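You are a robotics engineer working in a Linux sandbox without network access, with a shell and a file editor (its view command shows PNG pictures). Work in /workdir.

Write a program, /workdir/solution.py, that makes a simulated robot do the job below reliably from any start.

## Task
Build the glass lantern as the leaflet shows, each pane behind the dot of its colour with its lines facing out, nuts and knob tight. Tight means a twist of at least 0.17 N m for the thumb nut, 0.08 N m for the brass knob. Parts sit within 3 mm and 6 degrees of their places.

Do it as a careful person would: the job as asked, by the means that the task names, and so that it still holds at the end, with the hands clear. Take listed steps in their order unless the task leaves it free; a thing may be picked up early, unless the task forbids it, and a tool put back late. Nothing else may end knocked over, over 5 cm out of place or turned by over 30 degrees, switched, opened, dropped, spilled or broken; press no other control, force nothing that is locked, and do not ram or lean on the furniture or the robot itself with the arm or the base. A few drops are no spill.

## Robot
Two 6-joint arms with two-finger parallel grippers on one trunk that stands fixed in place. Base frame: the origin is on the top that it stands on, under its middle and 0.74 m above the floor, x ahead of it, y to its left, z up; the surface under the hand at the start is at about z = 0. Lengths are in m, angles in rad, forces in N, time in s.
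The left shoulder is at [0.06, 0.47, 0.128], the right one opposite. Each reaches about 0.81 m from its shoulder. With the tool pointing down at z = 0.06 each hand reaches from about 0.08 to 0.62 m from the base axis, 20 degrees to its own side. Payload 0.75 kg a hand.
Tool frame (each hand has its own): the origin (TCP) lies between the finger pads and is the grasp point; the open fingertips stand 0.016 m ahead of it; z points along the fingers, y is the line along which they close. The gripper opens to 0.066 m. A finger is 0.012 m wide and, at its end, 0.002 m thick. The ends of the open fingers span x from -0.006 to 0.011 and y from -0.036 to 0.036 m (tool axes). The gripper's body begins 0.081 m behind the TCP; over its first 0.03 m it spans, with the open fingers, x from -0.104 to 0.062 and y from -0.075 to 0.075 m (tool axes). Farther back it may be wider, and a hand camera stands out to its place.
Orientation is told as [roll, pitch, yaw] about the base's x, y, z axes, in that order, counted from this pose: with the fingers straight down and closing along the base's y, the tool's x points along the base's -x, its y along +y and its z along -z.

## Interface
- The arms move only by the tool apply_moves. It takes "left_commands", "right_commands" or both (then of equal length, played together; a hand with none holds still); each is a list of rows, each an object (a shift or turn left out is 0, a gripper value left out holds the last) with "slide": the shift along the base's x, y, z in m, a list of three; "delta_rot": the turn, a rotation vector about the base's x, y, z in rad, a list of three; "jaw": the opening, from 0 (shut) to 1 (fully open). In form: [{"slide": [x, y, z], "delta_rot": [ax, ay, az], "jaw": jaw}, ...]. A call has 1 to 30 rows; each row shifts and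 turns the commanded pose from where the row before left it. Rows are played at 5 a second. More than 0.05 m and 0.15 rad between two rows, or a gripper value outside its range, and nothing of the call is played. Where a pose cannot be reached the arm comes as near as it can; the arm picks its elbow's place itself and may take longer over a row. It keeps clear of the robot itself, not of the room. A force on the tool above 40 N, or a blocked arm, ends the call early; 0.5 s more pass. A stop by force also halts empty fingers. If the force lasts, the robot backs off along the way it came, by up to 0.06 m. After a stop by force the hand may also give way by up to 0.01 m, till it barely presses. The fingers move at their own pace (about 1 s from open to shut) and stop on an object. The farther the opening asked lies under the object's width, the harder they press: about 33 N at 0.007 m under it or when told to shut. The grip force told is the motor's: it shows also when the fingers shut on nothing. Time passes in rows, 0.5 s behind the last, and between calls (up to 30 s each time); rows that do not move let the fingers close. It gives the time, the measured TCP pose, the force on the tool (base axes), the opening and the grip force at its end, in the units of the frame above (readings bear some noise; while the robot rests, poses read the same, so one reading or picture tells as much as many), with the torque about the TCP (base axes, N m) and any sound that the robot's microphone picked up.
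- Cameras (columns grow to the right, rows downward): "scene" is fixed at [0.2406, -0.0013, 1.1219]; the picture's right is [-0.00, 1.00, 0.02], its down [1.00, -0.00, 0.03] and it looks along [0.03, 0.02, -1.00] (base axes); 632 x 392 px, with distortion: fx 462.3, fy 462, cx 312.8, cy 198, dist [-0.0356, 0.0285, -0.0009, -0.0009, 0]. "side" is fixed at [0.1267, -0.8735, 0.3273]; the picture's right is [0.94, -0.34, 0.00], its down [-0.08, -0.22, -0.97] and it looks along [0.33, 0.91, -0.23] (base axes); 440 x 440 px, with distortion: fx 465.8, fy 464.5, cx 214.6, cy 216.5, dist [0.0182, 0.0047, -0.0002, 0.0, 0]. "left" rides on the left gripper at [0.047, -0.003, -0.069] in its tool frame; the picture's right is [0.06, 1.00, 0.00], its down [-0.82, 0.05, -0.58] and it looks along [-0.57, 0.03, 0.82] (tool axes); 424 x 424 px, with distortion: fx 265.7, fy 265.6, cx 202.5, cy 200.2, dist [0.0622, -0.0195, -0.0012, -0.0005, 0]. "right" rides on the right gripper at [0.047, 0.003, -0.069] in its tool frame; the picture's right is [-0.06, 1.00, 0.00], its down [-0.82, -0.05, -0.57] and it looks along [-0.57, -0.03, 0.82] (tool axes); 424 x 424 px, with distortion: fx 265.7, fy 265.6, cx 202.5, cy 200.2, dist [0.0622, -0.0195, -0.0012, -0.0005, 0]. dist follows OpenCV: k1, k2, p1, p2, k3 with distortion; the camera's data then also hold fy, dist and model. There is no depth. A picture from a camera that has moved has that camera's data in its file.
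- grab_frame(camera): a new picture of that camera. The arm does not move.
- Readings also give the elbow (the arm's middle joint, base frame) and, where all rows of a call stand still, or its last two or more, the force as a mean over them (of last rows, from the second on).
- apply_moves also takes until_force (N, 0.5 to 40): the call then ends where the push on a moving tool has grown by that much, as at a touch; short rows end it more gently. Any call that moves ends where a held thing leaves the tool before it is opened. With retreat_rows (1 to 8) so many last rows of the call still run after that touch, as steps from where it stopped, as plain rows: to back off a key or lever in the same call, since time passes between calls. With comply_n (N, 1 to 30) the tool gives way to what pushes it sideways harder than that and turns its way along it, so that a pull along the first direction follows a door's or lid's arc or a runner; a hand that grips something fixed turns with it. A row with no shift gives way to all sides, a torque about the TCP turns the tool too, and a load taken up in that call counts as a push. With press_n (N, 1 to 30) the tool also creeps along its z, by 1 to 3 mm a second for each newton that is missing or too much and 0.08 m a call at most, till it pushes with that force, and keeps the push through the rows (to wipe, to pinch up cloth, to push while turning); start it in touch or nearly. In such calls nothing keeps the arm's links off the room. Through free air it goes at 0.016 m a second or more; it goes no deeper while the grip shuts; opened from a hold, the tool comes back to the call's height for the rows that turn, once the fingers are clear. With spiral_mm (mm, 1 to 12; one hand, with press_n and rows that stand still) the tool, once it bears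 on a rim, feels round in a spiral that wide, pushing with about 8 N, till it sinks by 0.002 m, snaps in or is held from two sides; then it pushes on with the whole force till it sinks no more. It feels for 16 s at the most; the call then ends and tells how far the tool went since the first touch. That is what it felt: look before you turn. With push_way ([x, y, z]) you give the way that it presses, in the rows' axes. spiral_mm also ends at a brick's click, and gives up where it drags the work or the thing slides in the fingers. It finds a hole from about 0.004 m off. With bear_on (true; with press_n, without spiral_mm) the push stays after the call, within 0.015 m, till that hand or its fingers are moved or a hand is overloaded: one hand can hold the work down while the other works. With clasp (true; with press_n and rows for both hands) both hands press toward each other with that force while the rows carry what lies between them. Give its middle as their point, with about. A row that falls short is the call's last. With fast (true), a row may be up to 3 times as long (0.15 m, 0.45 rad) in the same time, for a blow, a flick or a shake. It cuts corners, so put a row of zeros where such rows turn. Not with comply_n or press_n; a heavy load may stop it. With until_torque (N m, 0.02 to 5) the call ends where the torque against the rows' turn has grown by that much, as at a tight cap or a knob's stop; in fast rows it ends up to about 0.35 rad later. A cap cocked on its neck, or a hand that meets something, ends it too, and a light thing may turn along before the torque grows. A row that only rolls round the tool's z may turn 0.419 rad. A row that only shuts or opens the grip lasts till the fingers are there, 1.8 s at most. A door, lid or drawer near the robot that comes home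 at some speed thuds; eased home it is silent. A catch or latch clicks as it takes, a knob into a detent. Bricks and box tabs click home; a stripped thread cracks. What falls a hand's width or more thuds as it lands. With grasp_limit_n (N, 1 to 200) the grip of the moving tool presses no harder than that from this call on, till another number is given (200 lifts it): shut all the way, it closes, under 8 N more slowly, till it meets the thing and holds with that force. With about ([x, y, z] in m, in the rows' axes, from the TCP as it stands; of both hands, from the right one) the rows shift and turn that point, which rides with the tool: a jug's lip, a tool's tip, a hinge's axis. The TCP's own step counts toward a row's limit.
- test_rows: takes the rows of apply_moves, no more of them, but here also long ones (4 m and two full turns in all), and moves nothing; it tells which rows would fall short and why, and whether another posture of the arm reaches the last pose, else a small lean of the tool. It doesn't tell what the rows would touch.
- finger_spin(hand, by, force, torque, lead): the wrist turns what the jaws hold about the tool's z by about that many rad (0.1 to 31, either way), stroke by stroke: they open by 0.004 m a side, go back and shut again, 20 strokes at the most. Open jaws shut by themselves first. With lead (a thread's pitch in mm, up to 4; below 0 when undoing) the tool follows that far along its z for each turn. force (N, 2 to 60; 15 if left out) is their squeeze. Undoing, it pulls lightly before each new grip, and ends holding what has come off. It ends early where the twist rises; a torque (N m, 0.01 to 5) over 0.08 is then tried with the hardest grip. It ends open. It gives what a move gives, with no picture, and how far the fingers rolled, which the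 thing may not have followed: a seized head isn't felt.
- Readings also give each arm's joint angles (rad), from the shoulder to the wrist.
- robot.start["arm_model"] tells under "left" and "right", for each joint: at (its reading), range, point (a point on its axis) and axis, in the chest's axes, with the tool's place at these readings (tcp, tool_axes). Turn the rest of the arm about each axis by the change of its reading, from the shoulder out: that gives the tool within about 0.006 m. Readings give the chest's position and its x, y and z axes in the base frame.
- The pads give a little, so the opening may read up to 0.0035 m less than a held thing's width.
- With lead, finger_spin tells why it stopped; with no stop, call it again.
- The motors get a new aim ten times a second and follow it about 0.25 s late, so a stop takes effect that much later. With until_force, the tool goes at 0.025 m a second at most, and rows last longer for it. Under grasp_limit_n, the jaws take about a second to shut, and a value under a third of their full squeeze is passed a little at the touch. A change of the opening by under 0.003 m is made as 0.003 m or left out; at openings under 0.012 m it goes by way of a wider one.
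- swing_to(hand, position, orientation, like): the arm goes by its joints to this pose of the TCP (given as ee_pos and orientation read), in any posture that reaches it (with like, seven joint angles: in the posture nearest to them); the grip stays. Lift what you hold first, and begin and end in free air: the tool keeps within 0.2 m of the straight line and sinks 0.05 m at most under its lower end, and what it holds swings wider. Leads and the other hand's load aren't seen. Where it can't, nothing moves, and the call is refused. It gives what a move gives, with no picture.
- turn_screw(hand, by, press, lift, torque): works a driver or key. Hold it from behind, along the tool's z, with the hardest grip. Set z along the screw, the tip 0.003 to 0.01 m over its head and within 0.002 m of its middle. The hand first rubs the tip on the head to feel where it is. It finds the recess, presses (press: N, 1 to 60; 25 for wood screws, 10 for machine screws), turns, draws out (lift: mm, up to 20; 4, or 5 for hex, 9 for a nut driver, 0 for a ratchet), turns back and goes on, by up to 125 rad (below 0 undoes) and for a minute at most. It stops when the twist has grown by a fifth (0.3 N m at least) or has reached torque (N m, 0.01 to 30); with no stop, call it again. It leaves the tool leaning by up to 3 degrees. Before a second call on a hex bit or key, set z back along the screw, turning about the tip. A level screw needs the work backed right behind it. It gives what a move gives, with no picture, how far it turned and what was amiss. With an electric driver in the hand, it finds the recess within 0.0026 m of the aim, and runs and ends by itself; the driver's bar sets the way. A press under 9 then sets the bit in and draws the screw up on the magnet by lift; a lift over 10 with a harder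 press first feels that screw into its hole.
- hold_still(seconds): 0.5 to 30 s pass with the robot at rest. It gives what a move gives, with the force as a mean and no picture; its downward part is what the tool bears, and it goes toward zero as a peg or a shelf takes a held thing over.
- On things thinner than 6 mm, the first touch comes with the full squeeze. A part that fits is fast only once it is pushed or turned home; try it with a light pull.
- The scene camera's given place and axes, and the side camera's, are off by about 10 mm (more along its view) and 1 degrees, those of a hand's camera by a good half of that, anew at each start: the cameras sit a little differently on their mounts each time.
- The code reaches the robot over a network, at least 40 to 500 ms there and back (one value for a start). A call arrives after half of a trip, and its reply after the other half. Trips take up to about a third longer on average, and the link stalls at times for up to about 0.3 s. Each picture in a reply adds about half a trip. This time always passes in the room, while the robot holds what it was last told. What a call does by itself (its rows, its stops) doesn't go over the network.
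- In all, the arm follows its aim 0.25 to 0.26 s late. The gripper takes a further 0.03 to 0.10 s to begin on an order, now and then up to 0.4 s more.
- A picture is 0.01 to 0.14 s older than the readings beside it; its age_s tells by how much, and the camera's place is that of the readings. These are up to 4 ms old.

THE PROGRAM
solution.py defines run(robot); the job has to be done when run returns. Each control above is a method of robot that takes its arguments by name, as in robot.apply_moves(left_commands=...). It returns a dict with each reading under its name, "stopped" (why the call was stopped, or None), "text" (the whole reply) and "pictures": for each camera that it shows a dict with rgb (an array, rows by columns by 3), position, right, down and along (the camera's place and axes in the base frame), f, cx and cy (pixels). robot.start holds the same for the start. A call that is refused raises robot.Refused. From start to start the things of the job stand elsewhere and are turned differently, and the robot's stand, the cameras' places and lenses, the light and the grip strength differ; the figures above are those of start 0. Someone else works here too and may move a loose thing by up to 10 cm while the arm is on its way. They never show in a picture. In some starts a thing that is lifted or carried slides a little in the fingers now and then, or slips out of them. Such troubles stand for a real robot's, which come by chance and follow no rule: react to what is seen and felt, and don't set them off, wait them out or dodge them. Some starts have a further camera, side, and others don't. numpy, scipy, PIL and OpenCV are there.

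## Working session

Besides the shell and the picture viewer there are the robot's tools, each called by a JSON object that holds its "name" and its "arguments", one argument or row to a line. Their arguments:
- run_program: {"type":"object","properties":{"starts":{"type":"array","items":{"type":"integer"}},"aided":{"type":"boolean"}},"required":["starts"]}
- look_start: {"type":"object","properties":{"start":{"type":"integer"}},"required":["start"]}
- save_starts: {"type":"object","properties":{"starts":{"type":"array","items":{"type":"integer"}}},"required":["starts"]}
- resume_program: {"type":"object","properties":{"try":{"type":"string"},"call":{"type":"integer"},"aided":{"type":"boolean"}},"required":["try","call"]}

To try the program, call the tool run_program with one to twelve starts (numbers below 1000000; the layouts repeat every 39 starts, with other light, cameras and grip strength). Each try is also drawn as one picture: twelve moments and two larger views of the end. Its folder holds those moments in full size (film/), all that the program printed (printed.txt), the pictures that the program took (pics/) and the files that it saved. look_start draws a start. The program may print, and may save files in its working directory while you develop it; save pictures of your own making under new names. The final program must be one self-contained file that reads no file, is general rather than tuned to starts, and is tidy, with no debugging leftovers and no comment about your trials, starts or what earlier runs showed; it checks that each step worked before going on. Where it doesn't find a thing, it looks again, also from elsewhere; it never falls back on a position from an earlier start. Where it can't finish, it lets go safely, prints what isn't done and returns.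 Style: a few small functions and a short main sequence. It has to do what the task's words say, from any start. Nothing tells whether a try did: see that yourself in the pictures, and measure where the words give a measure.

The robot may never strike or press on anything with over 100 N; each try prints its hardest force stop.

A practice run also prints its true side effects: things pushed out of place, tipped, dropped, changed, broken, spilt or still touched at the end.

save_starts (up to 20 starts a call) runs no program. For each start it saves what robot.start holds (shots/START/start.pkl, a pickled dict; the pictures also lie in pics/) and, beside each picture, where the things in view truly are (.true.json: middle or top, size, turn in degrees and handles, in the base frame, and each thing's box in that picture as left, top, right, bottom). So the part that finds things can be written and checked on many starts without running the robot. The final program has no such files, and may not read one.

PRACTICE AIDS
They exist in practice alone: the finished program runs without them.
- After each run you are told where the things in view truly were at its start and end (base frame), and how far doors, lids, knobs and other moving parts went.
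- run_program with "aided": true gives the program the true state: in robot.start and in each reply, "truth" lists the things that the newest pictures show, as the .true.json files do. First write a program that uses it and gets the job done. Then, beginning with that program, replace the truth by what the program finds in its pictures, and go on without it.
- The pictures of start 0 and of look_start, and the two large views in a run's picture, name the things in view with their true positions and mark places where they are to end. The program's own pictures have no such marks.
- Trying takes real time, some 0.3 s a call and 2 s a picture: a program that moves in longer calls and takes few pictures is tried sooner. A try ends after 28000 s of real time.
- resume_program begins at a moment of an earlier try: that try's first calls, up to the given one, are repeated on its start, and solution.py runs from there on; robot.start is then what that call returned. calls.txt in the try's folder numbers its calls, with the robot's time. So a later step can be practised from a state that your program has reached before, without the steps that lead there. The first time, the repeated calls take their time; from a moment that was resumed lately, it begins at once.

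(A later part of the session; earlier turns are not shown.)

```bash
cd /workdir
for s in 25 2; do echo == $s; grep -v " fit \|spot\|LINED" runs/024_start$s/printed.txt | cut -c1-170 | head -130; done
```

```text
== 25
36 STUDIED [0.3902 0.0539] ['red', 'orange', 'yellow', 'green', 'blue', 'purple']
99 STOCK complete 54s ring(506,405,13) cap(664,-272,0) candle(242,3,0) cup(108,-269,0) nut(149,253,13) nut(170,309,13) nut(191,365,13) knob(499,-298,0)
99 LANE [0.39  0.054] [0.309 0.008] [ 0.228 -0.038] over 0.154 -> 0.000 room 0.031
  99 plan candle  left cost 0.01 lean 0.00 q5 -0.41 -> -0.03  (0.2s)
117 SHIFTED candle [0.242 0.003] [0.142 0.116]
132 LANE [0.328 0.02 ] [ 0.278 -0.009] [ 0.228 -0.038] over 0.093 -> 0.000 room 0.031
149 LANE [ 0.266 -0.023] [ 0.247 -0.031] [ 0.228 -0.038] over 0.027 -> 0.000 room 0.026
166 LANE [ 0.233 -0.045] [ 0.23  -0.042] [ 0.228 -0.038] over 0.008 -> 0.000 room 0.050
196 STUDIED [ 0.2318 -0.0453] ['red', 'orange', 'yellow', 'green', 'blue', 'purple']
259 STOCK complete 23s ring(505,404,13) cap(662,-272,1) candle(141,115,0) cup(107,-269,0) nut(190,365,13) nut(149,253,13) nut(170,309,13) knob(498,-298,0)
259 ---- post 1
  259 plan post  left cost 0.30 lean -0.24 q5 1.22 -> -0.03  (0.1s)
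  259 plan post  left cost 0.30 lean -0.24 q5 1.67 -> -0.03  (0.1s)
  259 plan post  left cost 0.32 lean -0.24 q5 1.47 -> -0.03  (0.1s)
  259 plan post  left cost 0.30 lean -0.24 q5 1.14 -> -0.03  (0.1s)
  259 plan post  left cost 0.30 lean -0.24 q5 1.39 -> -0.03  (0.1s)
  259 plan post  left cost 0.32 lean -0.24 q5 1.68 -> -0.03  (0.1s)
RESULT post 1 [ 0.   1.1 -1.5] 0.4 deg, share 0.90
289 ---- post 2
  289 plan post  left cost 0.07 lean 0.00 q5 -0.33 -> -2.46  (0.1s)
  289 plan post  left cost 0.05 lean 0.00 q5 2.39 -> -0.10  (0.1s)
  289 plan post  left cost 0.05 lean 0.00 q5 0.41 -> -1.93  (0.1s)
  289 plan post  left cost 0.04 lean 0.00 q5 1.93 -> -0.10  (0.1s)
  289 plan post  left cost 0.06 lean 0.00 q5 0.09 -> -2.46  (0.1s)
RESULT post 2 [ 0.5 -0.  -0.2] 0.3 deg, share 0.89
317 ---- post 3
  317 plan post  left cost 0.06 lean 0.00 q5 -2.17 -> 0.80  (0.1s)
  317 plan post  left cost 0.05 lean 0.00 q5 -0.49 -> 2.11  (0.1s)
  317 plan post  left cost 0.06 lean 0.00 q5 -1.95 -> 0.80  (0.1s)
  317 plan post  left cost 0.06 lean 0.00 q5 -0.43 -> 2.11  (0.1s)
RESULT post 3 [-1.5 -0.4 -3.1] -1.1 deg, share 0.89
344 ---- post 4
  344 plan post  left cost 0.59 lean 0.35 q5 1.38 -> -2.50  (0.1s)
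  344 plan post  left cost 0.62 lean 0.35 q5 0.69 -> 2.46  (0.1s)
  344 plan post  left cost 0.63 lean 0.35 q5 0.84 -> 2.46  (0.1s)
RESULT post 4 [-0.5  0.3  0.1] 0.3 deg, share 0.89
373 ---- post 5
  373 plan post  left cost 1.03 lean 0.46 q5 1.40 -> 2.52  (0.1s)
  373 plan post  left cost 1.40 lean 0.46 q5 1.58 -> 2.52  (0.1s)
RESULT post 5 [-0.1 -0.3  0.8] 0.2 deg, share 0.96
412 ---- post 6
  412 plan post  left cost 0.98 lean 0.46 q5 -1.66 -> -2.53  (0.1s)
RESULT post 6 [0.4 0.7 0.4] -1.9 deg, share 0.97
445 ---- top ring
  445 plan ring  left cost 0.52 lean 0.00 q5 -0.55 -> 0.26  (0.0s)
RESULT top ring [ 0.  -0.  -0.1] 0.0 deg, share 0.89
471 ---- thumb nut 1
  471 plan nut  left cost 0.57 lean 0.00 q5 -1.46 -> -0.11  (0.1s)
  471 plan nut  left cost 0.48 lean 0.00 q5 -0.13 -> -0.11  (0.1s)
  471 plan nut  left cost 0.49 lean 0.00 q5 -0.44 -> -0.11  (0.1s)
  493 twist 5.400 did 5.394 tcp [-1.4  1.4 24.7] torque [0.34, 0.18, 0.05] [  7.  -20.6   5.1] 0.0239
  505 twist 5.400 did 5.395 tcp [-0.1  0.6 23.3] torque [0.28, -0.01, 0.05] [ 2.7 -9.1  4.8] 0.0241
  515 twist 5.400 did 5.393 tcp [-1.9  1.6 19.3] torque [-0.29, -0.05, 0.05] [ 2.5 -9.6 -2. ] 0.0239
  525 twist 5.400 did 5.385 tcp [ 0.3 -0.  21.1] torque [0.26, 0.12, 0.05] [  6.6 -15.8   3.5] 0.0224
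  535 twist 5.400 did 5.388 tcp [-0.2  0.4 18.6] torque [-0.38, -0.29, 0.1] [-4.5  9.  -2. ] 0.0225
  549 twist 5.400 did 5.390 tcp [-2.2  2.5 16.1] torque [-0.49, -0.14, 0.12] [-0.9 -0.4 -2.8] 0.0225
  [561] STOP apply_moves stopped in row 25 (left hand): the torque grew by the amount asked; the commanded pose is now the measured one
  561 twist 5.400 did 5.367 tcp [ 0.  -0.7 17.2] torque [-0.3, -0.14, -0.1] [-1.3  4.9 -0.8] 0.0225
  562 twist 0.015 did 0.000 tcp [ 0.  -0.6 17.2] torque [0.35, 0.01, 0.09] [  3.1 -14.1   0.5] 0.0225
  563 twist 0.030 did 0.000 tcp [ 0.1 -0.6 17.2] torque [0.44, -0.06, 0.23] [  3.9 -16.7   3.2] 0.0225
  564 twist 0.045 did 0.009 tcp [ 0.1 -0.6 17.2] torque [0.38, 0.14, 0.27] [  4.4 -18.7  10.7] 0.0225
RESULT thumb nut 1 [-0.3 -0.3 -0.4] 0.0 deg, share 1.00
568 ---- thumb nut 2
  no plan nut
  no plan nut
  568 plan nut  left cost 0.42 lean 0.12 q5 0.06 -> 1.81  (0.3s)
  568 plan nut  right cost 0.90 lean 0.00 q5 -1.40 -> 0.05  (0.1s)
588 SHIFTED nut [0.17 0.31] [0.11  0.055]
  588 plan nut  right cost 0.91 lean 0.00 q5 -1.14 -> 0.05  (0.1s)
  610 twist 5.400 did 5.400 tcp [-1.3  2.4 22. ] torque [-0.3, 0.03, 0.02] [-3.1 -6.   2.2] 0.0224
  620 twist 5.400 did 5.385 tcp [-0.1 -2.9 20.2] torque [-0.48, -0.05, 0.08] [ 6.1 18.3  2.9] 0.0225
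  632 twist 5.400 did 5.396 tcp [-0.5 -1.3 23.5] torque [0.11, 0.24, 0.05] [1.5 3.9 1. ] 0.0225
  642 twist 5.400 did 5.386 tcp [ 0.1 -1.3 19.5] torque [-0.24, 0.21, 0.04] [ 4.1 14.   2.9] 0.0225
  654 twist 5.400 did 5.389 tcp [ 0.3 -3.9 18.6] torque [-0.41, 0.31, 0.03] [3.6 9.7 4.3] 0.0225
  664 twist 5.400 did 5.391 tcp [-1.1  1.3 17.4] torque [-0.25, 0.22, 0.04] [ 2.2  7.9 -0.5] 0.0224
  [676] STOP apply_moves stopped in row 20 (right hand): the torque grew by the amount asked; the commanded pose is now the measured one
  676 twist 5.400 did 4.803 tcp [-1.5  0.5 17.4] torque [0.28, -0.16, -0.12] [-0.8 -1.5 -0.5] 0.0225
  677 twist 0.015 did -0.003 tcp [-1.5  0.5 17.4] torque [-0.43, 0.19, 0.09] [0.6 1.8 2.7] 0.0225
  678 twist 0.030 did -0.001 tcp [-1.5  0.5 17.4] torque [-0.12, 0.24, 0.22] [-0.8  0.1 -0.6] 0.0225
  679 twist 0.045 did 0.008 tcp [-1.5  0.6 17.5] torque [0.33, -0.2, 0.3] [-4.3 -9.6 -8.9] 0.0225
RESULT thumb nut 2 [-0.8  1.2 -1. ] 0.0 deg, share 0.88
683 ---- thumb nut 3
  no plan nut
  683 plan nut  left cost 0.46 lean 0.12 q5 0.72 -> 1.81  (0.4s)
  683 plan nut  right cost 0.93 lean 0.00 q5 -1.40 -> 0.04  (0.1s)
702 SHIFTED nut [0.191 0.366] [0.115 0.055]
  702 plan nut  right cost 1.02 lean 0.00 q5 -1.41 -> 0.04  (0.1s)
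  725 twist 5.400 did 5.374 tcp [-0.  -0.9 22.9] torque [-0.53, 0.18, 0.08] [7.6 9.8 4.2] 0.0224
  735 twist 5.400 did 5.383 tcp [ 0.  -1.4 21.8] torque [-0.3, 0.13, 0.04] [10.8 16.2  3.1] 0.0224
  747 twist 5.400 did 5.391 tcp [ 0.2 -0.1 23.7] torque [-0.18, 0.09, 0.04] [ 7.6  9.6 -0.4] 0.0224
  761 twist 5.400 did 5.395 tcp [-0.  -2.8 19.6] torque [0.07, 0.26, 0.02] [ 6.5  7.7 -0.9] 0.0225
  775 twist 5.400 did 5.391 tcp [-0.4 -2.7 18.3] torque [0.24, -0.26, 0.07] [ 1.5 -1.5  0.4] 0.0225
  789 twist 5.400 did 5.395 tcp [ 0.1 -2.1 17.8] torque [0.16, 0.13, 0.04] [3.1 1.7 0.2] 0.0225
  [798] STOP apply_moves stopped in row 30 (right hand): the torque grew by the amount asked; the commanded pose is now the measured one
  798 twist 5.400 did 2.963 tcp [ 2.9  1.9 17.4] torque [0.09, -0.22, 0.0] [-1.1 -2.5 -2.4] 0.0225
  799 twist 0.015 did 0.008 tcp [ 2.9  1.4 17.8] torque [-0.91, -0.14, 0.15] [ 2.9  9.  16.1] 0.0228
  800 twist 0.030 did 0.013 tcp [ 2.9  1.5 17.9] torque [-0.09, -0.39, 0.2] [ -9.4 -11.2   3.2] 0.0228
  801 twist 0.045 did 0.035 tcp [ 3.   1.5 17.9] torque [0.18, -0.35, 0.13] [ -9.9 -12.    1.4] 0.0227
  802 twist 0.060 did 0.049 tcp [ 3.   1.5 17.8] torque [-0.38, -0.19, 0.21] [-4.4 -3.7  9.3] 0.0227
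  803 twist 0.075 did 0.063 tcp [ 3.1  1.5 17.8] torque [-0.39, -0.23, 0.25] [-3.9 -3.3  8.5] 0.0227
  804 twist 0.090 did 0.084 tcp [ 3.2  1.4 17.9] torque [0.2, -0.36, 0.1] [ -9.8 -13.1   0.9] 0.0227
  805 twist 0.105 did 0.095 tcp [ 3.2  1.4 17.8] torque [-0.42, -0.2, 0.12] [-3.7 -3.9  8.9] 0.0227
  806 twist 0.120 did 0.117 tcp [ 3.3  1.4 17.8] torque [-0.59, 0.23, 0.17] [-0.1  2.5 13.4] 0.0227
  807 twist 0.135 did 0.130 tcp [ 3.3  1.4 17.8] torque [-0.57, 0.26, 0.15] [ 0.1  1.5 13. ] 0.0227
  808 twist 0.150 did 0.135 tcp [ 3.3  1.4 17.8] torque [-0.44, -0.17, 0.21] [-4.2 -3.2  9.4] 0.0227
  809 twist 0.165 did 0.149 tcp [ 3.4  1.4 17.8] torque [-0.44, -0.17, 0.2] [-2.6 -2.6  9.5] 0.0227
  810 twist 0.180 did 0.168 tcp [ 3.4  1.4 17.8] torque [-0.53, 0.31, 0.16] [-0.4  1.  13.6] 0.0227
  811 twist 0.195 did 0.182 tcp [ 3.5  1.4 17.8] torque [-0.42, -0.19, 0.22] [-3.6 -2.5  9.3] 0.0227
  812 twist 0.210 did 0.200 tcp [ 3.5  1.3 17.8] torque [-0.65, 0.23, 0.19] [ 2.8  7.2 15.5] 0.0227
  813 twist 0.225 did 0.208 tcp [ 3.6  1.3 17.8] torque [-0.71, -0.03, 0.27] [-0.4  3.5 12.9] 0.0227
RESULT thumb nut 3 [-0.9 -0.3  0.6] 0.0 deg, share 0.95
817 ---- cap
  817 plan cap  right cost 1.06 lean 0.35 q5 2.56 -> -0.05  (0.2s)
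RESULT cap [ 0.5 -0.4  1.2] 0.0 deg, share 0.96
843 ---- knob
  843 plan knob  right cost 0.14 lean 0.00 q5 0.11 -> -0.06  (0.1s)
  860 twist 5.400 did 5.412 tcp [ 1.  -0.9 33.8] torque [0.32, -0.18, 0.04] [ -7.2 -17.5  -8.1] 0.0239
  870 twist 5.400 did 5.409 tcp [-0.6  0.9 27.4] torque [0.25, -0.14, 0.06] [ -6.8 -15.3   0.8] 0.0239
  882 twist 5.400 did 5.409 tcp [-0.2  3.4 28.8] torque [-0.1, -0.11, 0.03] [-4.4 -9.5 -0.2] 0.0239
  896 twist 5.400 did 5.409 tcp [-2.1 -1.4 24.4] torque [0.19, -0.11, 0.02] [ -5.2 -13.4  -0.5] 0.0238
  908 twist 5.400 did 5.409 tcp [ 0.1 -0.1 25.5] torque [0.25, -0.04, 0.09] [ -5.2 -13.1  -0.2] 0.0239
  920 twist 5.400 did 5.399 tcp [ 0.2  0.8 30.4] torque [0.23, -0.08, 0.07] [ -7.9 -16.5  -1.3] 0.0239
  932 twist 5.400 did 5.406 tcp [-0.1  3.9 27.2] torque [0.3, -0.24, 0.04] [ -7.6 -16.4  -0.1] 0.0241
  944 twist 5.400 did 5.410 tcp [-0.2  2.  23.1] torque [0.27, -0.27, 0.05] [ -7.3 -16.3   0.9] 0.0239
  958 twist 5.400 did 5.411 tcp [-2.   2.3 23.8] torque [0.37, -0.29, 0.14] [ -6.1 -13.2   1. ] 0.0239
Trouble: the knob does not get tight
Traceback (most recent call last):
  File "solution.py", line 1566, in persist
    return step(bench, *arguments)
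  File "solution.py", line 1721, in install
== 2
36 STUDIED [0.3732 0.0315] ['red', 'orange', 'yellow', 'green', 'blue', 'purple']
99 STOCK complete 53s ring(525,350,14) cap(479,-446,0) candle(454,-251,0) cup(173,-185,0) nut(202,347,13) nut(230,213,14) nut(204,277,14) knob(502,-317,0)
99 LANE [0.373 0.031] [ 0.301 -0.003] [ 0.228 -0.038] over 0.130 -> 0.000 room 0.034
115 LANE [ 0.319 -0.012] [ 0.274 -0.025] [ 0.228 -0.038] over 0.073 -> 0.000 room 0.034
132 LANE [ 0.252 -0.046] [ 0.24  -0.042] [ 0.228 -0.038] over 0.016 -> 0.000 room 0.032
147 LANE [ 0.237 -0.035] [ 0.233 -0.036] [ 0.228 -0.038] over 0.005 -> 0.000 room 0.033
177 STUDIED [ 0.238  -0.0352] ['red', 'orange', 'yellow', 'green', 'blue', 'purple']
240 STOCK complete 24s ring(525,350,15) cap(480,-447,1) candle(455,-252,1) cup(174,-185,0) nut(203,347,13) nut(205,277,14) nut(230,212,13) knob(502,-317,0)
240 ---- post 1
  240 plan post  left cost 0.29 lean -0.24 q5 0.75 -> 0.09  (0.1s)
  240 plan post  left cost 0.31 lean -0.24 q5 1.27 -> 0.09  (0.1s)
  240 plan post  left cost 0.29 lean -0.24 q5 0.89 -> 0.09  (0.1s)
  240 plan post  left cost 0.29 lean -0.24 q5 1.13 -> 0.09  (0.1s)
  240 plan post  left cost 0.29 lean -0.24 q5 0.92 -> 0.09  (0.1s)
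  240 plan post  left cost 0.31 lean -0.24 q5 1.04 -> 0.09  (0.1s)
RESULT post 1 [ 0.8  0.6 -0.9] -0.1 deg, share 0.85
268 ---- post 2
  268 plan post  left cost 0.03 lean 0.00 q5 0.31 -> -1.29  (0.1s)
  268 plan post  left cost 0.08 lean 0.00 q5 2.32 -> 0.28  (0.1s)
  268 plan post  left cost 0.06 lean 0.00 q5 0.85 -> -1.03  (0.1s)
  268 plan post  left cost 0.06 lean 0.00 q5 2.01 -> 0.28  (0.1s)
  268 plan post  left cost 0.07 lean 0.00 q5 -0.50 -> -2.34  (0.1s)
RESULT post 2 [ 0.3  0.1 -1.8] 1.1 deg, share 0.83
292 ---- post 3
  292 plan post  left cost 0.09 lean 0.00 q5 -0.83 -> 2.22  (0.1s)
  292 plan post  left cost 0.09 lean 0.00 q5 0.85 -> -2.23  (0.1s)
  292 plan post  left cost 0.07 lean 0.00 q5 2.01 -> -0.92  (0.1s)
  292 plan post  left cost 0.11 lean 0.00 q5 2.38 -> -0.66  (0.1s)
RESULT post 3 [ 0.1 -0.9 -0.8] -0.3 deg, share 0.94
324 ---- post 4
  324 plan post  left cost 0.51 lean -0.24 q5 -2.33 -> -0.22  (0.1s)
  324 plan post  left cost 0.45 lean 0.35 q5 1.20 -> -2.38  (0.1s)
  324 plan post  left cost 0.46 lean 0.35 q5 1.24 -> -2.38  (0.1s)
RESULT post 4 [-0.4 -0.7 -0.1] 0.7 deg, share 0.86
349 ---- post 5
  349 plan post  left cost 1.07 lean 0.46 q5 2.06 -> -2.56  (0.1s)
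  349 plan post  left cost 0.77 lean 0.46 q5 1.14 -> 2.62  (0.0s)
RESULT post 5 [-0.4  0.8  0.5] -1.0 deg, share 0.96
380 ---- post 6
  380 plan post  left cost 0.99 lean 0.46 q5 -2.18 -> -2.41  (0.1s)
RESULT post 6 [0.2 0.9 0.3] -0.6 deg, share 0.97
405 ---- top ring
  405 plan ring  left cost 0.02 lean 0.00 q5 0.46 -> 0.36  (0.0s)
RESULT top ring [-0.  0. -0.] 0.2 deg, share 0.82
435 ---- thumb nut 1
  435 plan nut  left cost 0.48 lean 0.00 q5 0.08 -> 0.01  (0.1s)
  435 plan nut  left cost 0.48 lean 0.00 q5 0.12 -> 0.01  (0.1s)
  435 plan nut  left cost 0.48 lean 0.00 q5 0.06 -> 0.01  (0.1s)
  455 twist 5.400 did 5.402 tcp [-0.9  0.6 22.1] torque [-0.26, -0.13, 0.06] [-5.8 16.3 -1.4] 0.0224
  469 twist 5.400 did 5.395 tcp [ 0.2 -0.2 24.8] torque [0.24, 0.11, 0.01] [ 1.5 -4.9 -0.2] 0.0225
  479 twist 5.400 did 5.391 tcp [-2.5  1.8 20.2] torque [-0.27, -0.16, 0.1] [-3.3  4.  -0.3] 0.0225
  491 twist 5.400 did 5.391 tcp [ 0.4 -0.2 20.2] torque [0.16, 0.1, 0.07] [ 0.8 -0.7  1.4] 0.0224
  505 twist 5.400 did 5.387 tcp [-3.   2.8 16.3] torque [-0.29, -0.03, 0.09] [-2.   2.6 -1.5] 0.0225
  519 twist 5.400 did 5.389 tcp [-0.3 -0.4 19.3] torque [0.45, -0.06, 0.06] [  7.2 -15.1   1.5] 0.0224
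  533 twist 5.400 did 5.385 tcp [-2.8  1.8 16.2] torque [0.43, 0.17, 0.11] [  9.1 -20.4   2.8] 0.0238
  [542] STOP apply_moves stopped in row 10 (left hand): the torque grew by the amount asked; the commanded pose is now the measured one
  542 twist 5.400 did 0.837 tcp [ 2.5  2.2 18.2] torque [0.06, 0.12, -0.34] [ 4.9 -8.5  7.9] 0.0227
  543 twist 0.015 did 0.012 tcp [ 6.1  1.  18.3] torque [-0.05, 0.06, -0.19] [-9.6 25.1 -6.7] 0.0225
  544 twist 0.030 did 0.016 tcp [ 7.1  0.9 18.6] torque [0.62, 0.17, -0.1] [ -3.4   9.7 -10.8] 0.0225
  545 twist 0.045 did 0.025 tcp [ 8.   0.2 18.7] torque [0.2, -0.07, 0.04] [ -4.2  10.8 -13.4] 0.0225
  546 twist 0.060 did 0.028 tcp [ 8.1  0.  18.9] torque [0.38, 0.11, 0.15] [-0.2  3.5 -9.6] 0.0225
  547 twist 0.075 did 0.038 tcp [ 8.1 -0.2 19. ] torque [0.47, 0.06, 0.17] [ 0.4  3.6 -9.5] 0.0225
  548 twist 0.090 did 0.056 tcp [ 8.4 -0.4 19.5] torque [0.2, -0.04, 0.17] [ -1.4   7.8 -12.7] 0.0225
  549 twist 0.105 did 0.066 tcp [ 8.9 -0.7 19.6] torque [0.49, 0.17, 0.27] [ 3.2 -4.3 -5.7] 0.0225
RESULT thumb nut 1 [-0.7  0.7 -0.3] 0.0 deg, share 0.41
553 ---- thumb nut 2
  553 plan nut  left cost 0.75 lean 0.00 q5 0.08 -> 0.08  (0.1s)
  553 plan nut  left cost 0.75 lean 0.00 q5 0.12 -> 0.08  (0.1s)
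  579 twist 5.400 did 5.370 tcp [-3.3  2.8 23.5] torque [0.52, 0.2, 0.08] [  3.2 -22.4   9.3] 0.0224
  591 twist 5.400 did 5.390 tcp [-1.7 -0.4 23.3] torque [0.38, 0.06, 0.11] [  5.9 -25.    5.6] 0.0224
  601 twist 5.400 did 5.400 tcp [-3.1 -1.5 22.2] torque [0.6, 0.02, 0.08] [  3.6 -23.5  13.1] 0.0224
  611 twist 5.400 did 5.397 tcp [-5.  -0.9 23.1] torque [0.51, 0.19, 0.07] [  3.1 -27.2   9.2] 0.0224
  625 twist 5.400 did 5.393 tcp [-5.7 -0.3 18.5] torque [0.63, 0.22, 0.05] [  3.1 -16.3  16.6] 0.0225
  639 twist 5.400 did 5.398 tcp [-5.1 -2.3 20. ] torque [0.65, 0.04, 0.04] [ -0.6 -13.4  17.3] 0.0224
  653 twist 5.400 did 5.390 tcp [-2.1 -9.7 19.8] torque [0.44, 0.1, 0.22] [  4.5 -29.9  12.2] 0.0202
  [664] STOP apply_moves stopped in row 4 (left hand): the torque grew by the amount asked; the commanded pose is now the measured one
  664 twist 5.400 did 0.154 tcp [-4.7 -1.5 22.2] torque [-0.44, -0.12, -0.31] [-2.6 15.2 -7.6] 0.0225
  665 twist 0.015 did 0.000 tcp [-4.8 -1.6 22.1] torque [0.42, -0.22, 0.09] [  6.3 -23.1   8.1] 0.0224
  666 twist 0.030 did 0.010 tcp [-4.7 -1.6 22.1] torque [-0.05, -0.17, 0.29] [-0.4 11.6  0.4] 0.0224
RESULT thumb nut 2 [-1.4 -4.7  2.7] 0.0 deg, share 0.83
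670 ---- thumb nut 3
  no plan nut
  670 plan nut  left cost 0.33 lean 0.12 q5 0.10 -> 2.09  (0.4s)
  670 plan nut  right cost 0.93 lean 0.00 q5 -1.40 -> -0.03  (0.1s)
688 SHIFTED nut [0.205 0.277] [0.109 0.071]
  688 plan nut  right cost 0.83 lean 0.00 q5 -1.39 -> -0.03  (0.1s)
  710 twist 5.400 did 5.404 tcp [ 0.6  2.4 22.8] torque [-0.38, 0.1, 0.03] [-2.1 -1.2  1.6] 0.0225
  720 twist 5.400 did 5.410 tcp [-5.8  9.8 27.5] torque [0.22, -0.18, 0.03] [-10.1 -15.7   0.4] 0.0225
  [733] STOP apply_moves stopped in row 11 (right hand): the held thing left the tool; the commanded pose is now the measured one
  733 twist 5.400 did 1.038 tcp [ 7.2  3.6 22. ] torque [0.35, -0.11, -0.02] [-4.5 -7.9  0.3] 0.0118
  734 twist 0.015 did 0.020 tcp [ 7.3  3.7 24.4] torque [0.36, -0.18, 0.01] [-3.2 -9.3 -9.2] 0.0116
  735 twist 0.030 did 0.026 tcp [ 7.3  3.7 24.9] torque [-0.05, -0.15, 0.03] [ 4.2  5.3 -4.7] 0.0116
  736 twist 0.045 did 0.048 tcp [ 7.2  4.  25.2] torque [-0.34, 0.1, -0.05] [ 6.3 10.3  3.3] 0.0118
  737 twist 0.060 did 0.063 tcp [ 7.2  3.6 25.4] torque [-0.16, 0.13, 0.05] [-0.1  0.3 -2.1] 0.0118
  738 twist 0.075 did 0.072 tcp [ 6.6  4.4 25.8] torque [0.08, -0.19, 0.03] [-1.9 -1.  -4.3] 0.0118
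  739 twist 0.090 did 0.088 tcp [ 7.1  4.1 26. ] torque [-0.29, 0.25, 0.02] [5.9 9.3 1.6] 0.0118
  740 twist 0.105 did 0.105 tcp [ 7.   4.1 26.2] torque [-0.24, 0.09, 0.02] [6.2 6.9 0.6] 0.0118
  741 twist 0.120 did 0.121 tcp [ 6.5  3.6 26.5] torque [0.34, -0.18, 0.06] [-1.7 -3.  -5.9] 0.0118
  742 twist 0.135 did 0.136 tcp [ 6.   3.9 26.8] torque [0.01, -0.16, 0.08] [ 0.7 -0.5 -1.6] 0.0118
  743 twist 0.150 did 0.147 tcp [ 6.4  3.7 26.8] torque [0.18, 0.0, 0.05] [ 0.1 -2.7 -2.2] 0.0118
  744 twist 0.165 did 0.159 tcp [ 5.7  3.9 27.2] torque [0.13, -0.24, 0.03] [-2.8 -4.5 -5.6] 0.0118
  745 twist 0.180 did 0.180 tcp [ 5.8  3.8 27.6] torque [0.32, -0.07, 0.03] [ -4.4 -11.   -4.4] 0.0118
  746 twist 0.195 did 0.192 tcp [ 5.7  4.  27.5] torque [-0.37, 0.06, -0.01] [1.  2.5 3.3] 0.0118
  747 twist 0.210 did 0.208 tcp [ 6.4  3.3 27.3] torque [0.0, -0.02, 0.04] [ 1.   3.8 -0.4] 0.0118
  748 twist 0.225 did 0.220 tcp [ 6.1  3.4 27.3] torque [-0.04, -0.11, 0.02] [0.4 2.8 0.1] 0.0118
Trouble: the fingers missed the nut
824 STOCK {'nut': -1} 11s cap(480,-447,1) candle(454,-252,0) cup(173,-185,0) knob(502,-317,0)
824 ---- thumb nut 3
Trouble: no nut was found
887 STOCK {'nut': -1} 10s cap(480,-446,1) candle(454,-251,1) cup(174,-184,0) knob(502,-317,0)
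887 ---- thumb nut 3
Trouble: no nut was found
Traceback (most recent call last):
  File "solution.py", line 1566, in persist
    return step(bench, *arguments)
  File "solution.py", line 1721, in install
    print('%d ----' % CALLS[0], seat.name); _install(bench, seat)
                                            ~~~~~~~~^^^^^^^^^^^^^
  File "solution.py", line 1547, in install
    arm, seat = fetch(bench, seat)
                ~~~~~^^^^^^^^^^^^^
  File "solution.py", line 1427, in fetch
    raise Trouble("no %s was found" % seat.kind)
<run_path>.Trouble: no nut was found
                                                                                                                                                                          
```

```bash
cd /workdir; ls; wc -l src/*; cat build.sh
```

```text
__pycache__
build.sh
dev
pics
py
runs
shots
solution.py
src
src_ctx4
start0
tmp
tools.py
  141 src/a_geometry.py
  155 src/b_arm.py
  171 src/c_vision.py
  118 src/d_shapes.py
   65 src/e_calibrate.py
   96 src/f_bench.py
  275 src/g_find.py
  214 src/h_handle.py
  149 src/i_base.py
  201 src/j_build.py
 1585 total
#!/bin/bash
# usage: build.sh [dev files...]   (no argument: the final program)
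cd /workdir; cat src/*.py "$@" > solution.py; python3 -m py_compile solution.py && wc -l solution.py
```

```bash
cd /workdir; cat src/a_geometry.py src/b_arm.py
```

```text
"""Builds the glass lantern with two arms, guided by 3-D outline models fitted to the pictures.

Poses are 4 x 4 matrices in the base frame. A part's own origin is the middle of its underside.
"""
import collections
import copy
import functools
import itertools

import cv2
import numpy as np
from numpy.linalg import inv, norm
from scipy import ndimage
from scipy.optimize import least_squares, linear_sum_assignment
from scipy.spatial import ConvexHull
from scipy.spatial.transform import Rotation

X, Y, Z = np.eye(3)
DOWN = np.diag([-1.0, 1.0, -1.0])
SIXTH = np.pi / 3


class Trouble(Exception):
    """A step did not work out."""


# ---------------------------------------------------------------- geometry

def rot(vector):
    return cv2.Rodrigues(np.array(vector, float))[0]


def pose(position=(0, 0, 0), axes=np.eye(3)):
    T = np.eye(4)
    T[:3, :3], T[:3, 3] = axes, position
    return T


def motion(six):
    return pose(six[:3], rot(six[3:]))


def six_of(T):
    return np.r_[T[:3, 3], Rotation.from_matrix(T[:3, :3]).as_rotvec()]


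def upright(position, yaw=0.0):
    return pose(position, rot(Z * yaw))


def lifted(T, height):
    return pose(Z * height) @ T


def turned_about(T, pivot, vector):
    return pose(pivot, rot(vector)) @ pose(-pivot) @ T


def carry(T, points):
    return points @ T[:3, :3].T + T[:3, 3]


def heading(angle):
    return np.stack([np.cos(angle), np.sin(angle), np.zeros_like(angle)], -1)


def bearing(vector):
    return np.arctan2(vector[1], vector[0])


def wrap(angle, period=2 * np.pi):
    return (angle + period / 2) % period - period / 2


def apart(A, B):
    """Level distance between the origins of two poses."""
    return norm(A[:2, 3] - B[:2, 3])


def tool_axes(azimuth, lean=np.zeros(3)):
    """Fingers down and the camera facing the azimuth, then tipped by the level rotation vector lean."""
    return rot(lean) @ rot(Z * azimuth) @ DOWN


def tipping(towards, angle):
    """The lean that points the fingers by an angle towards an azimuth."""
    return angle * heading(towards - np.pi / 2)


def lean_of(T):
    axis = np.cross(-Z, T[:3, 2])
    return axis * np.arctan2(norm(axis), -T[2, 2]) / max(norm(axis), 1e-12)


class Solid:
    """A convex body, kept as its bounding planes and as points along its edges."""

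    def __init__(self, corners):
        corners = np.array(corners, float)
        hull = ConvexHull(corners)
        self.planes = hull.equations[np.unique(hull.equations.round(6), axis=0, return_index=True)[1]]
        touches = np.abs(corners @ self.planes[:, :3].T + self.planes[:, 3]) < 1e-6
        points = np.vstack([np.linspace(corners[i], corners[j], 2 + int(norm(corners[i] - corners[j]) / 0.01))
                            for i, j in itertools.combinations(hull.vertices, 2)
                            if (touches[i] & touches[j]).sum() > 1])
        self.points = points[np.unique((points / 0.006).round(), axis=0, return_index=True)[1]]
        self.middle = corners.mean(0)
        self.radius = norm(corners - self.middle, axis=1).max()

    def at(self, T):
        moved = copy.copy(self)
        moved.planes, moved.points, moved.middle = self.planes @ inv(T), carry(T, self.points), carry(T, self.middle)
        return moved

    def distance(self, points):
        return (points @ self.planes[:, :3].T + self.planes[:, 3]).max(-1)

    def hides(self, points, eye, margin):
        """Which of the points lie behind the body, grown by the margin, as seen from the eye."""
        outside = points @ self.planes[:, :3].T + self.planes[:, 3] - margin
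        rate = (eye - points) @ self.planes[:, :3].T
        crossing = -outside / np.where(rate == 0, 1e-12, rate)
        return np.where(rate < 0, crossing, 0).max(1).clip(0) < np.where(rate < 0, 1, crossing).min(1).clip(None, 1)


def box(xs, ys, zs):
    return Solid(list(itertools.product(xs, ys, zs)))


def lathe(profile, at=np.zeros(3), sides=12):
    """A convex body of revolution from (radius, height) pairs."""
    around = heading(np.arange(sides) * 2 * np.pi / sides)
    return Solid(np.vstack([at + r * around + z * Z for r, z in profile]))


def gap(bodies, obstacles, enough=0.03):
    """The least distance between two lists of solids, as far as it is less than enough."""
    for a, b in itertools.product(bodies, obstacles):
        if b.distance(a.middle) - a.radius < enough and a.distance(b.middle) - b.radius < enough:
            enough = min(enough, a.distance(b.points).min(), b.distance(a.points).min())
    return enough


# ---------------------------------------------------------------- the arms

JOINT_LOW = np.array([-3.0, -1.5, 0.2, -2.8, 0.3, -2.95])
JOINT_HIGH = np.array([3.0, 1.36, 2.8, 2.8, 2.12, 2.95])
WRIST_REACH = 0.595
OPEN = 0.066
FINGER = Solid([(x * half, y, z) for half, ys, z in [(0.0065, (0, 0.002), 0.016), (0.03, (0.002, 0.025), -0.048),
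                                                     (0.022, (0.002, 0.028), -0.081)] for x in (-1, 1) for y in ys])
HAND = [box((-0.033, 0.033), (-0.078, 0.078), (-0.112, -0.081)),
        box((-0.045, 0.045), (-0.05, 0.05), (-0.24, -0.112)),
        box((0.03, 0.063), (-0.013, 0.013), (-0.11, -0.066)),
        box((-0.105, -0.03), (-0.025, 0.025), (-0.15, -0.09))]


def fingers(T, opening):
    return [FINGER.at(T @ pose(side * opening / 2 * Y, np.diag([side, side, 1]))) for side in (1, -1)]


def hand(T, opening):
    return fingers(T, opening) + [solid.at(T) for solid in HAND]


def friction(q):
    """The middle and the half width of the band within which a joint does not follow its command."""
    forearm = np.sin(q[1] + q[2])
    load = np.sin(q[1]) + forearm
    return (np.array([0, -15.3 * load, -5.8 * forearm, 0, 0, 0]) / 1000,
            np.array([2.2, 8.1 + 7.1 * load, 9.5, 2.5, 4.5, 2]) / 1000)


def rows_between(A, B):
    slide, turn = B[:3, 3] - A[:3, 3], six_of(B @ inv(A))[3:]
    count = 1 + int(max(norm(slide) / 0.048, norm(turn) / 0.145))
    return [{"slide": list(slide / count), "delta_rot": list(turn / count)} for _ in range(count)]


class Arm:
    """One arm, moved in true poses: its joint offsets and its friction are made up for here."""

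    def __init__(self, robot, side):
        self.robot, self.side = robot, side
        model = robot.start["arm_model"][side]
        chain = np.vstack([np.array(model["point"])[[1, 3, 5]], model["tcp"]])
        self.shoulder = chain[0] + robot.start["chest position"]
        self.links = norm(np.diff(chain, axis=0), axis=1)
        self.offsets, self.shift = np.zeros(6), np.zeros(3)
        self.sightings = []
        self.held = None
        self.grip = None
        self.read(robot.start)
        self.bracket = inv(self.tcp) @ camera_pose(robot.start["pictures"][side])
        self.mount = self.bracket
        self.aim, self.bias = self.q + friction(self.q)[0], np.zeros(6)

    def forward(self, q):
        T = pose(self.shoulder, rot(Z * q[0]) @ rot(Y * q[1])) @ pose(Z * self.links[0], rot(Y * q[2]))
        return T @ pose(Z * self.links[1], rot(Z * q[3]) @ rot(Y * q[4])) @ pose(Z * self.links[2], rot(Z * q[5]))

    def wrist(self, T):
        return T[:3, 3] - self.links[2] * T[:3, 2] - self.shoulder

    def joints(self, T):
        wrist, (upper, fore, _) = self.wrist(T), self.links
        elbow = np.arccos(np.clip((wrist @ wrist - upper ** 2 - fore ** 2) / (2 * upper * fore), -1, 1))
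        pitch = np.arctan2(norm(wrist[:2]), wrist[2]) - np.arctan2(fore * np.sin(elbow), upper + fore * np.cos(elbow))
        M = (rot(Z * bearing(wrist)) @ rot(Y * (pitch + elbow))).T @ T[:3, :3]
        return np.array([bearing(wrist), pitch, elbow, np.arctan2(M[1, 2], M[0, 2]),
                         np.arccos(np.clip(M[2, 2], -1, 1)), np.arctan2(M[2, 1], -M[2, 0])])

    def reaches(self, T):
        q = self.joints(T) - self.offsets
        return norm(self.wrist(T)) < WRIST_REACH + 0.001 and (JOINT_LOW < q).all() and (q < JOINT_HIGH).all()

    def within_reach(self, T, pivot=None):
        """The pose, tipped about the pivot just as far as the arm needs to get there."""
        pivot = T[:3, 3] if pivot is None else pivot
        for _ in range(40):
            wrist = self.wrist(T)
            excess = norm(wrist) - WRIST_REACH
            if excess < 1e-4:
                break
            gain = np.cross(wrist / norm(wrist), wrist + self.shoulder - pivot) * [1, 1, 0]
            T = turned_about(T, pivot, gain / norm(gain) * min(0.05, excess / norm(gain)))
        return T

    def radial(self, position):
        return bearing(position - self.shoulder)

    @property
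    def tcp(self):
        return self.forward(self.q + self.offsets)

    def read(self, reply):
        axes = Rotation.from_euler("xyz", reply[self.side + "_orientation"]).as_matrix() @ DOWN
        self.reading = pose(reply[self.side + "_ee_pos"], axes)
        self.q = self.joints(pose(self.shift) @ self.reading)
        self.opening = reply[self.side + "_gripper_width"]
        self.reply = reply
        self.carry_along()

    def carry_along(self):
        if self.held:
            self.held.pose = self.tcp @ self.grip

    def attitude(self, T):
        """A pose as position, lean and an azimuth that counts whole turns the way the wrist joint does."""
        lean, q = lean_of(T), self.joints(T)
        azimuth = bearing((rot(-lean) @ T[:3, :3] @ DOWN)[:, 0])
        return np.r_[T[:3, 3], lean, q[0] - q[5] + wrap(azimuth - q[0] + q[5])]

    def line(self, A, B, stride=0.035):
        """Evenly spaced poses from A (left out) to B."""
        a, b = self.attitude(A), self.attitude(B)
        count = 1 + int(max(norm((b - a)[:3]) / stride, norm((b - a)[3:]) / 0.12))
        return [self.within_reach(pose(s[:3], tool_axes(s[6], s[3:6]))) for s in np.linspace(a, b, count + 1)[1:]]

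    def command(self, rows, **options):
        self.read(self.robot.apply_moves(**{self.side + "_commands": rows}, **options))
        if self.reply["stopped"]:
            self.aim = self.q
        return not self.reply["stopped"]

    def follow(self, path, opening=None, learn=0.3, **options):
        """Plays the poses, and learns this share of what the arm is left off the last one."""
        rows, q = [], self.q
        for T in path:
            goal = self.joints(T) - self.offsets
            sag, band = friction(goal)
            aim = goal + sag + np.clip(20 * (goal - q), -band, band) + self.bias
            rows += rows_between(self.forward(self.aim), self.forward(aim))
            q, self.aim = (q + goal) / 2, aim
        rows += rows_between(pose(), pose())
        if opening is not None:
            rows[0]["jaw"] = opening / OPEN
        if not all(self.command(rows[first:first + 30], **options) for first in range(0, len(rows), 30)):
            return False
        self.bias = self.bias + learn * (goal - self.q)
        return True

    def go(self, *goals, stride=0.035, **options):
        """Moves in straight lines through the goals, easing into the last."""
        path = [self.tcp]
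        for goal in goals:
            path += self.line(path[-1], goal, stride)
        a, b = self.attitude(path[-2]), self.attitude(path[-1])
        if norm(a - b) > 0.008:
            path[-1:-1] = [pose(s[:3], tool_axes(s[6], s[3:6])) for s in (b + 0.4 * (a - b), b + 0.1 * (a - b))]
        if not self.follow(path[1:], **options):
            raise Trouble(self.reply["stopped"])

    def jaws(self, opening, force=None):
        limit = {} if force is None else {"grasp_limit_n": force}
        self.command([{"jaw": opening / OPEN}], **limit)
```

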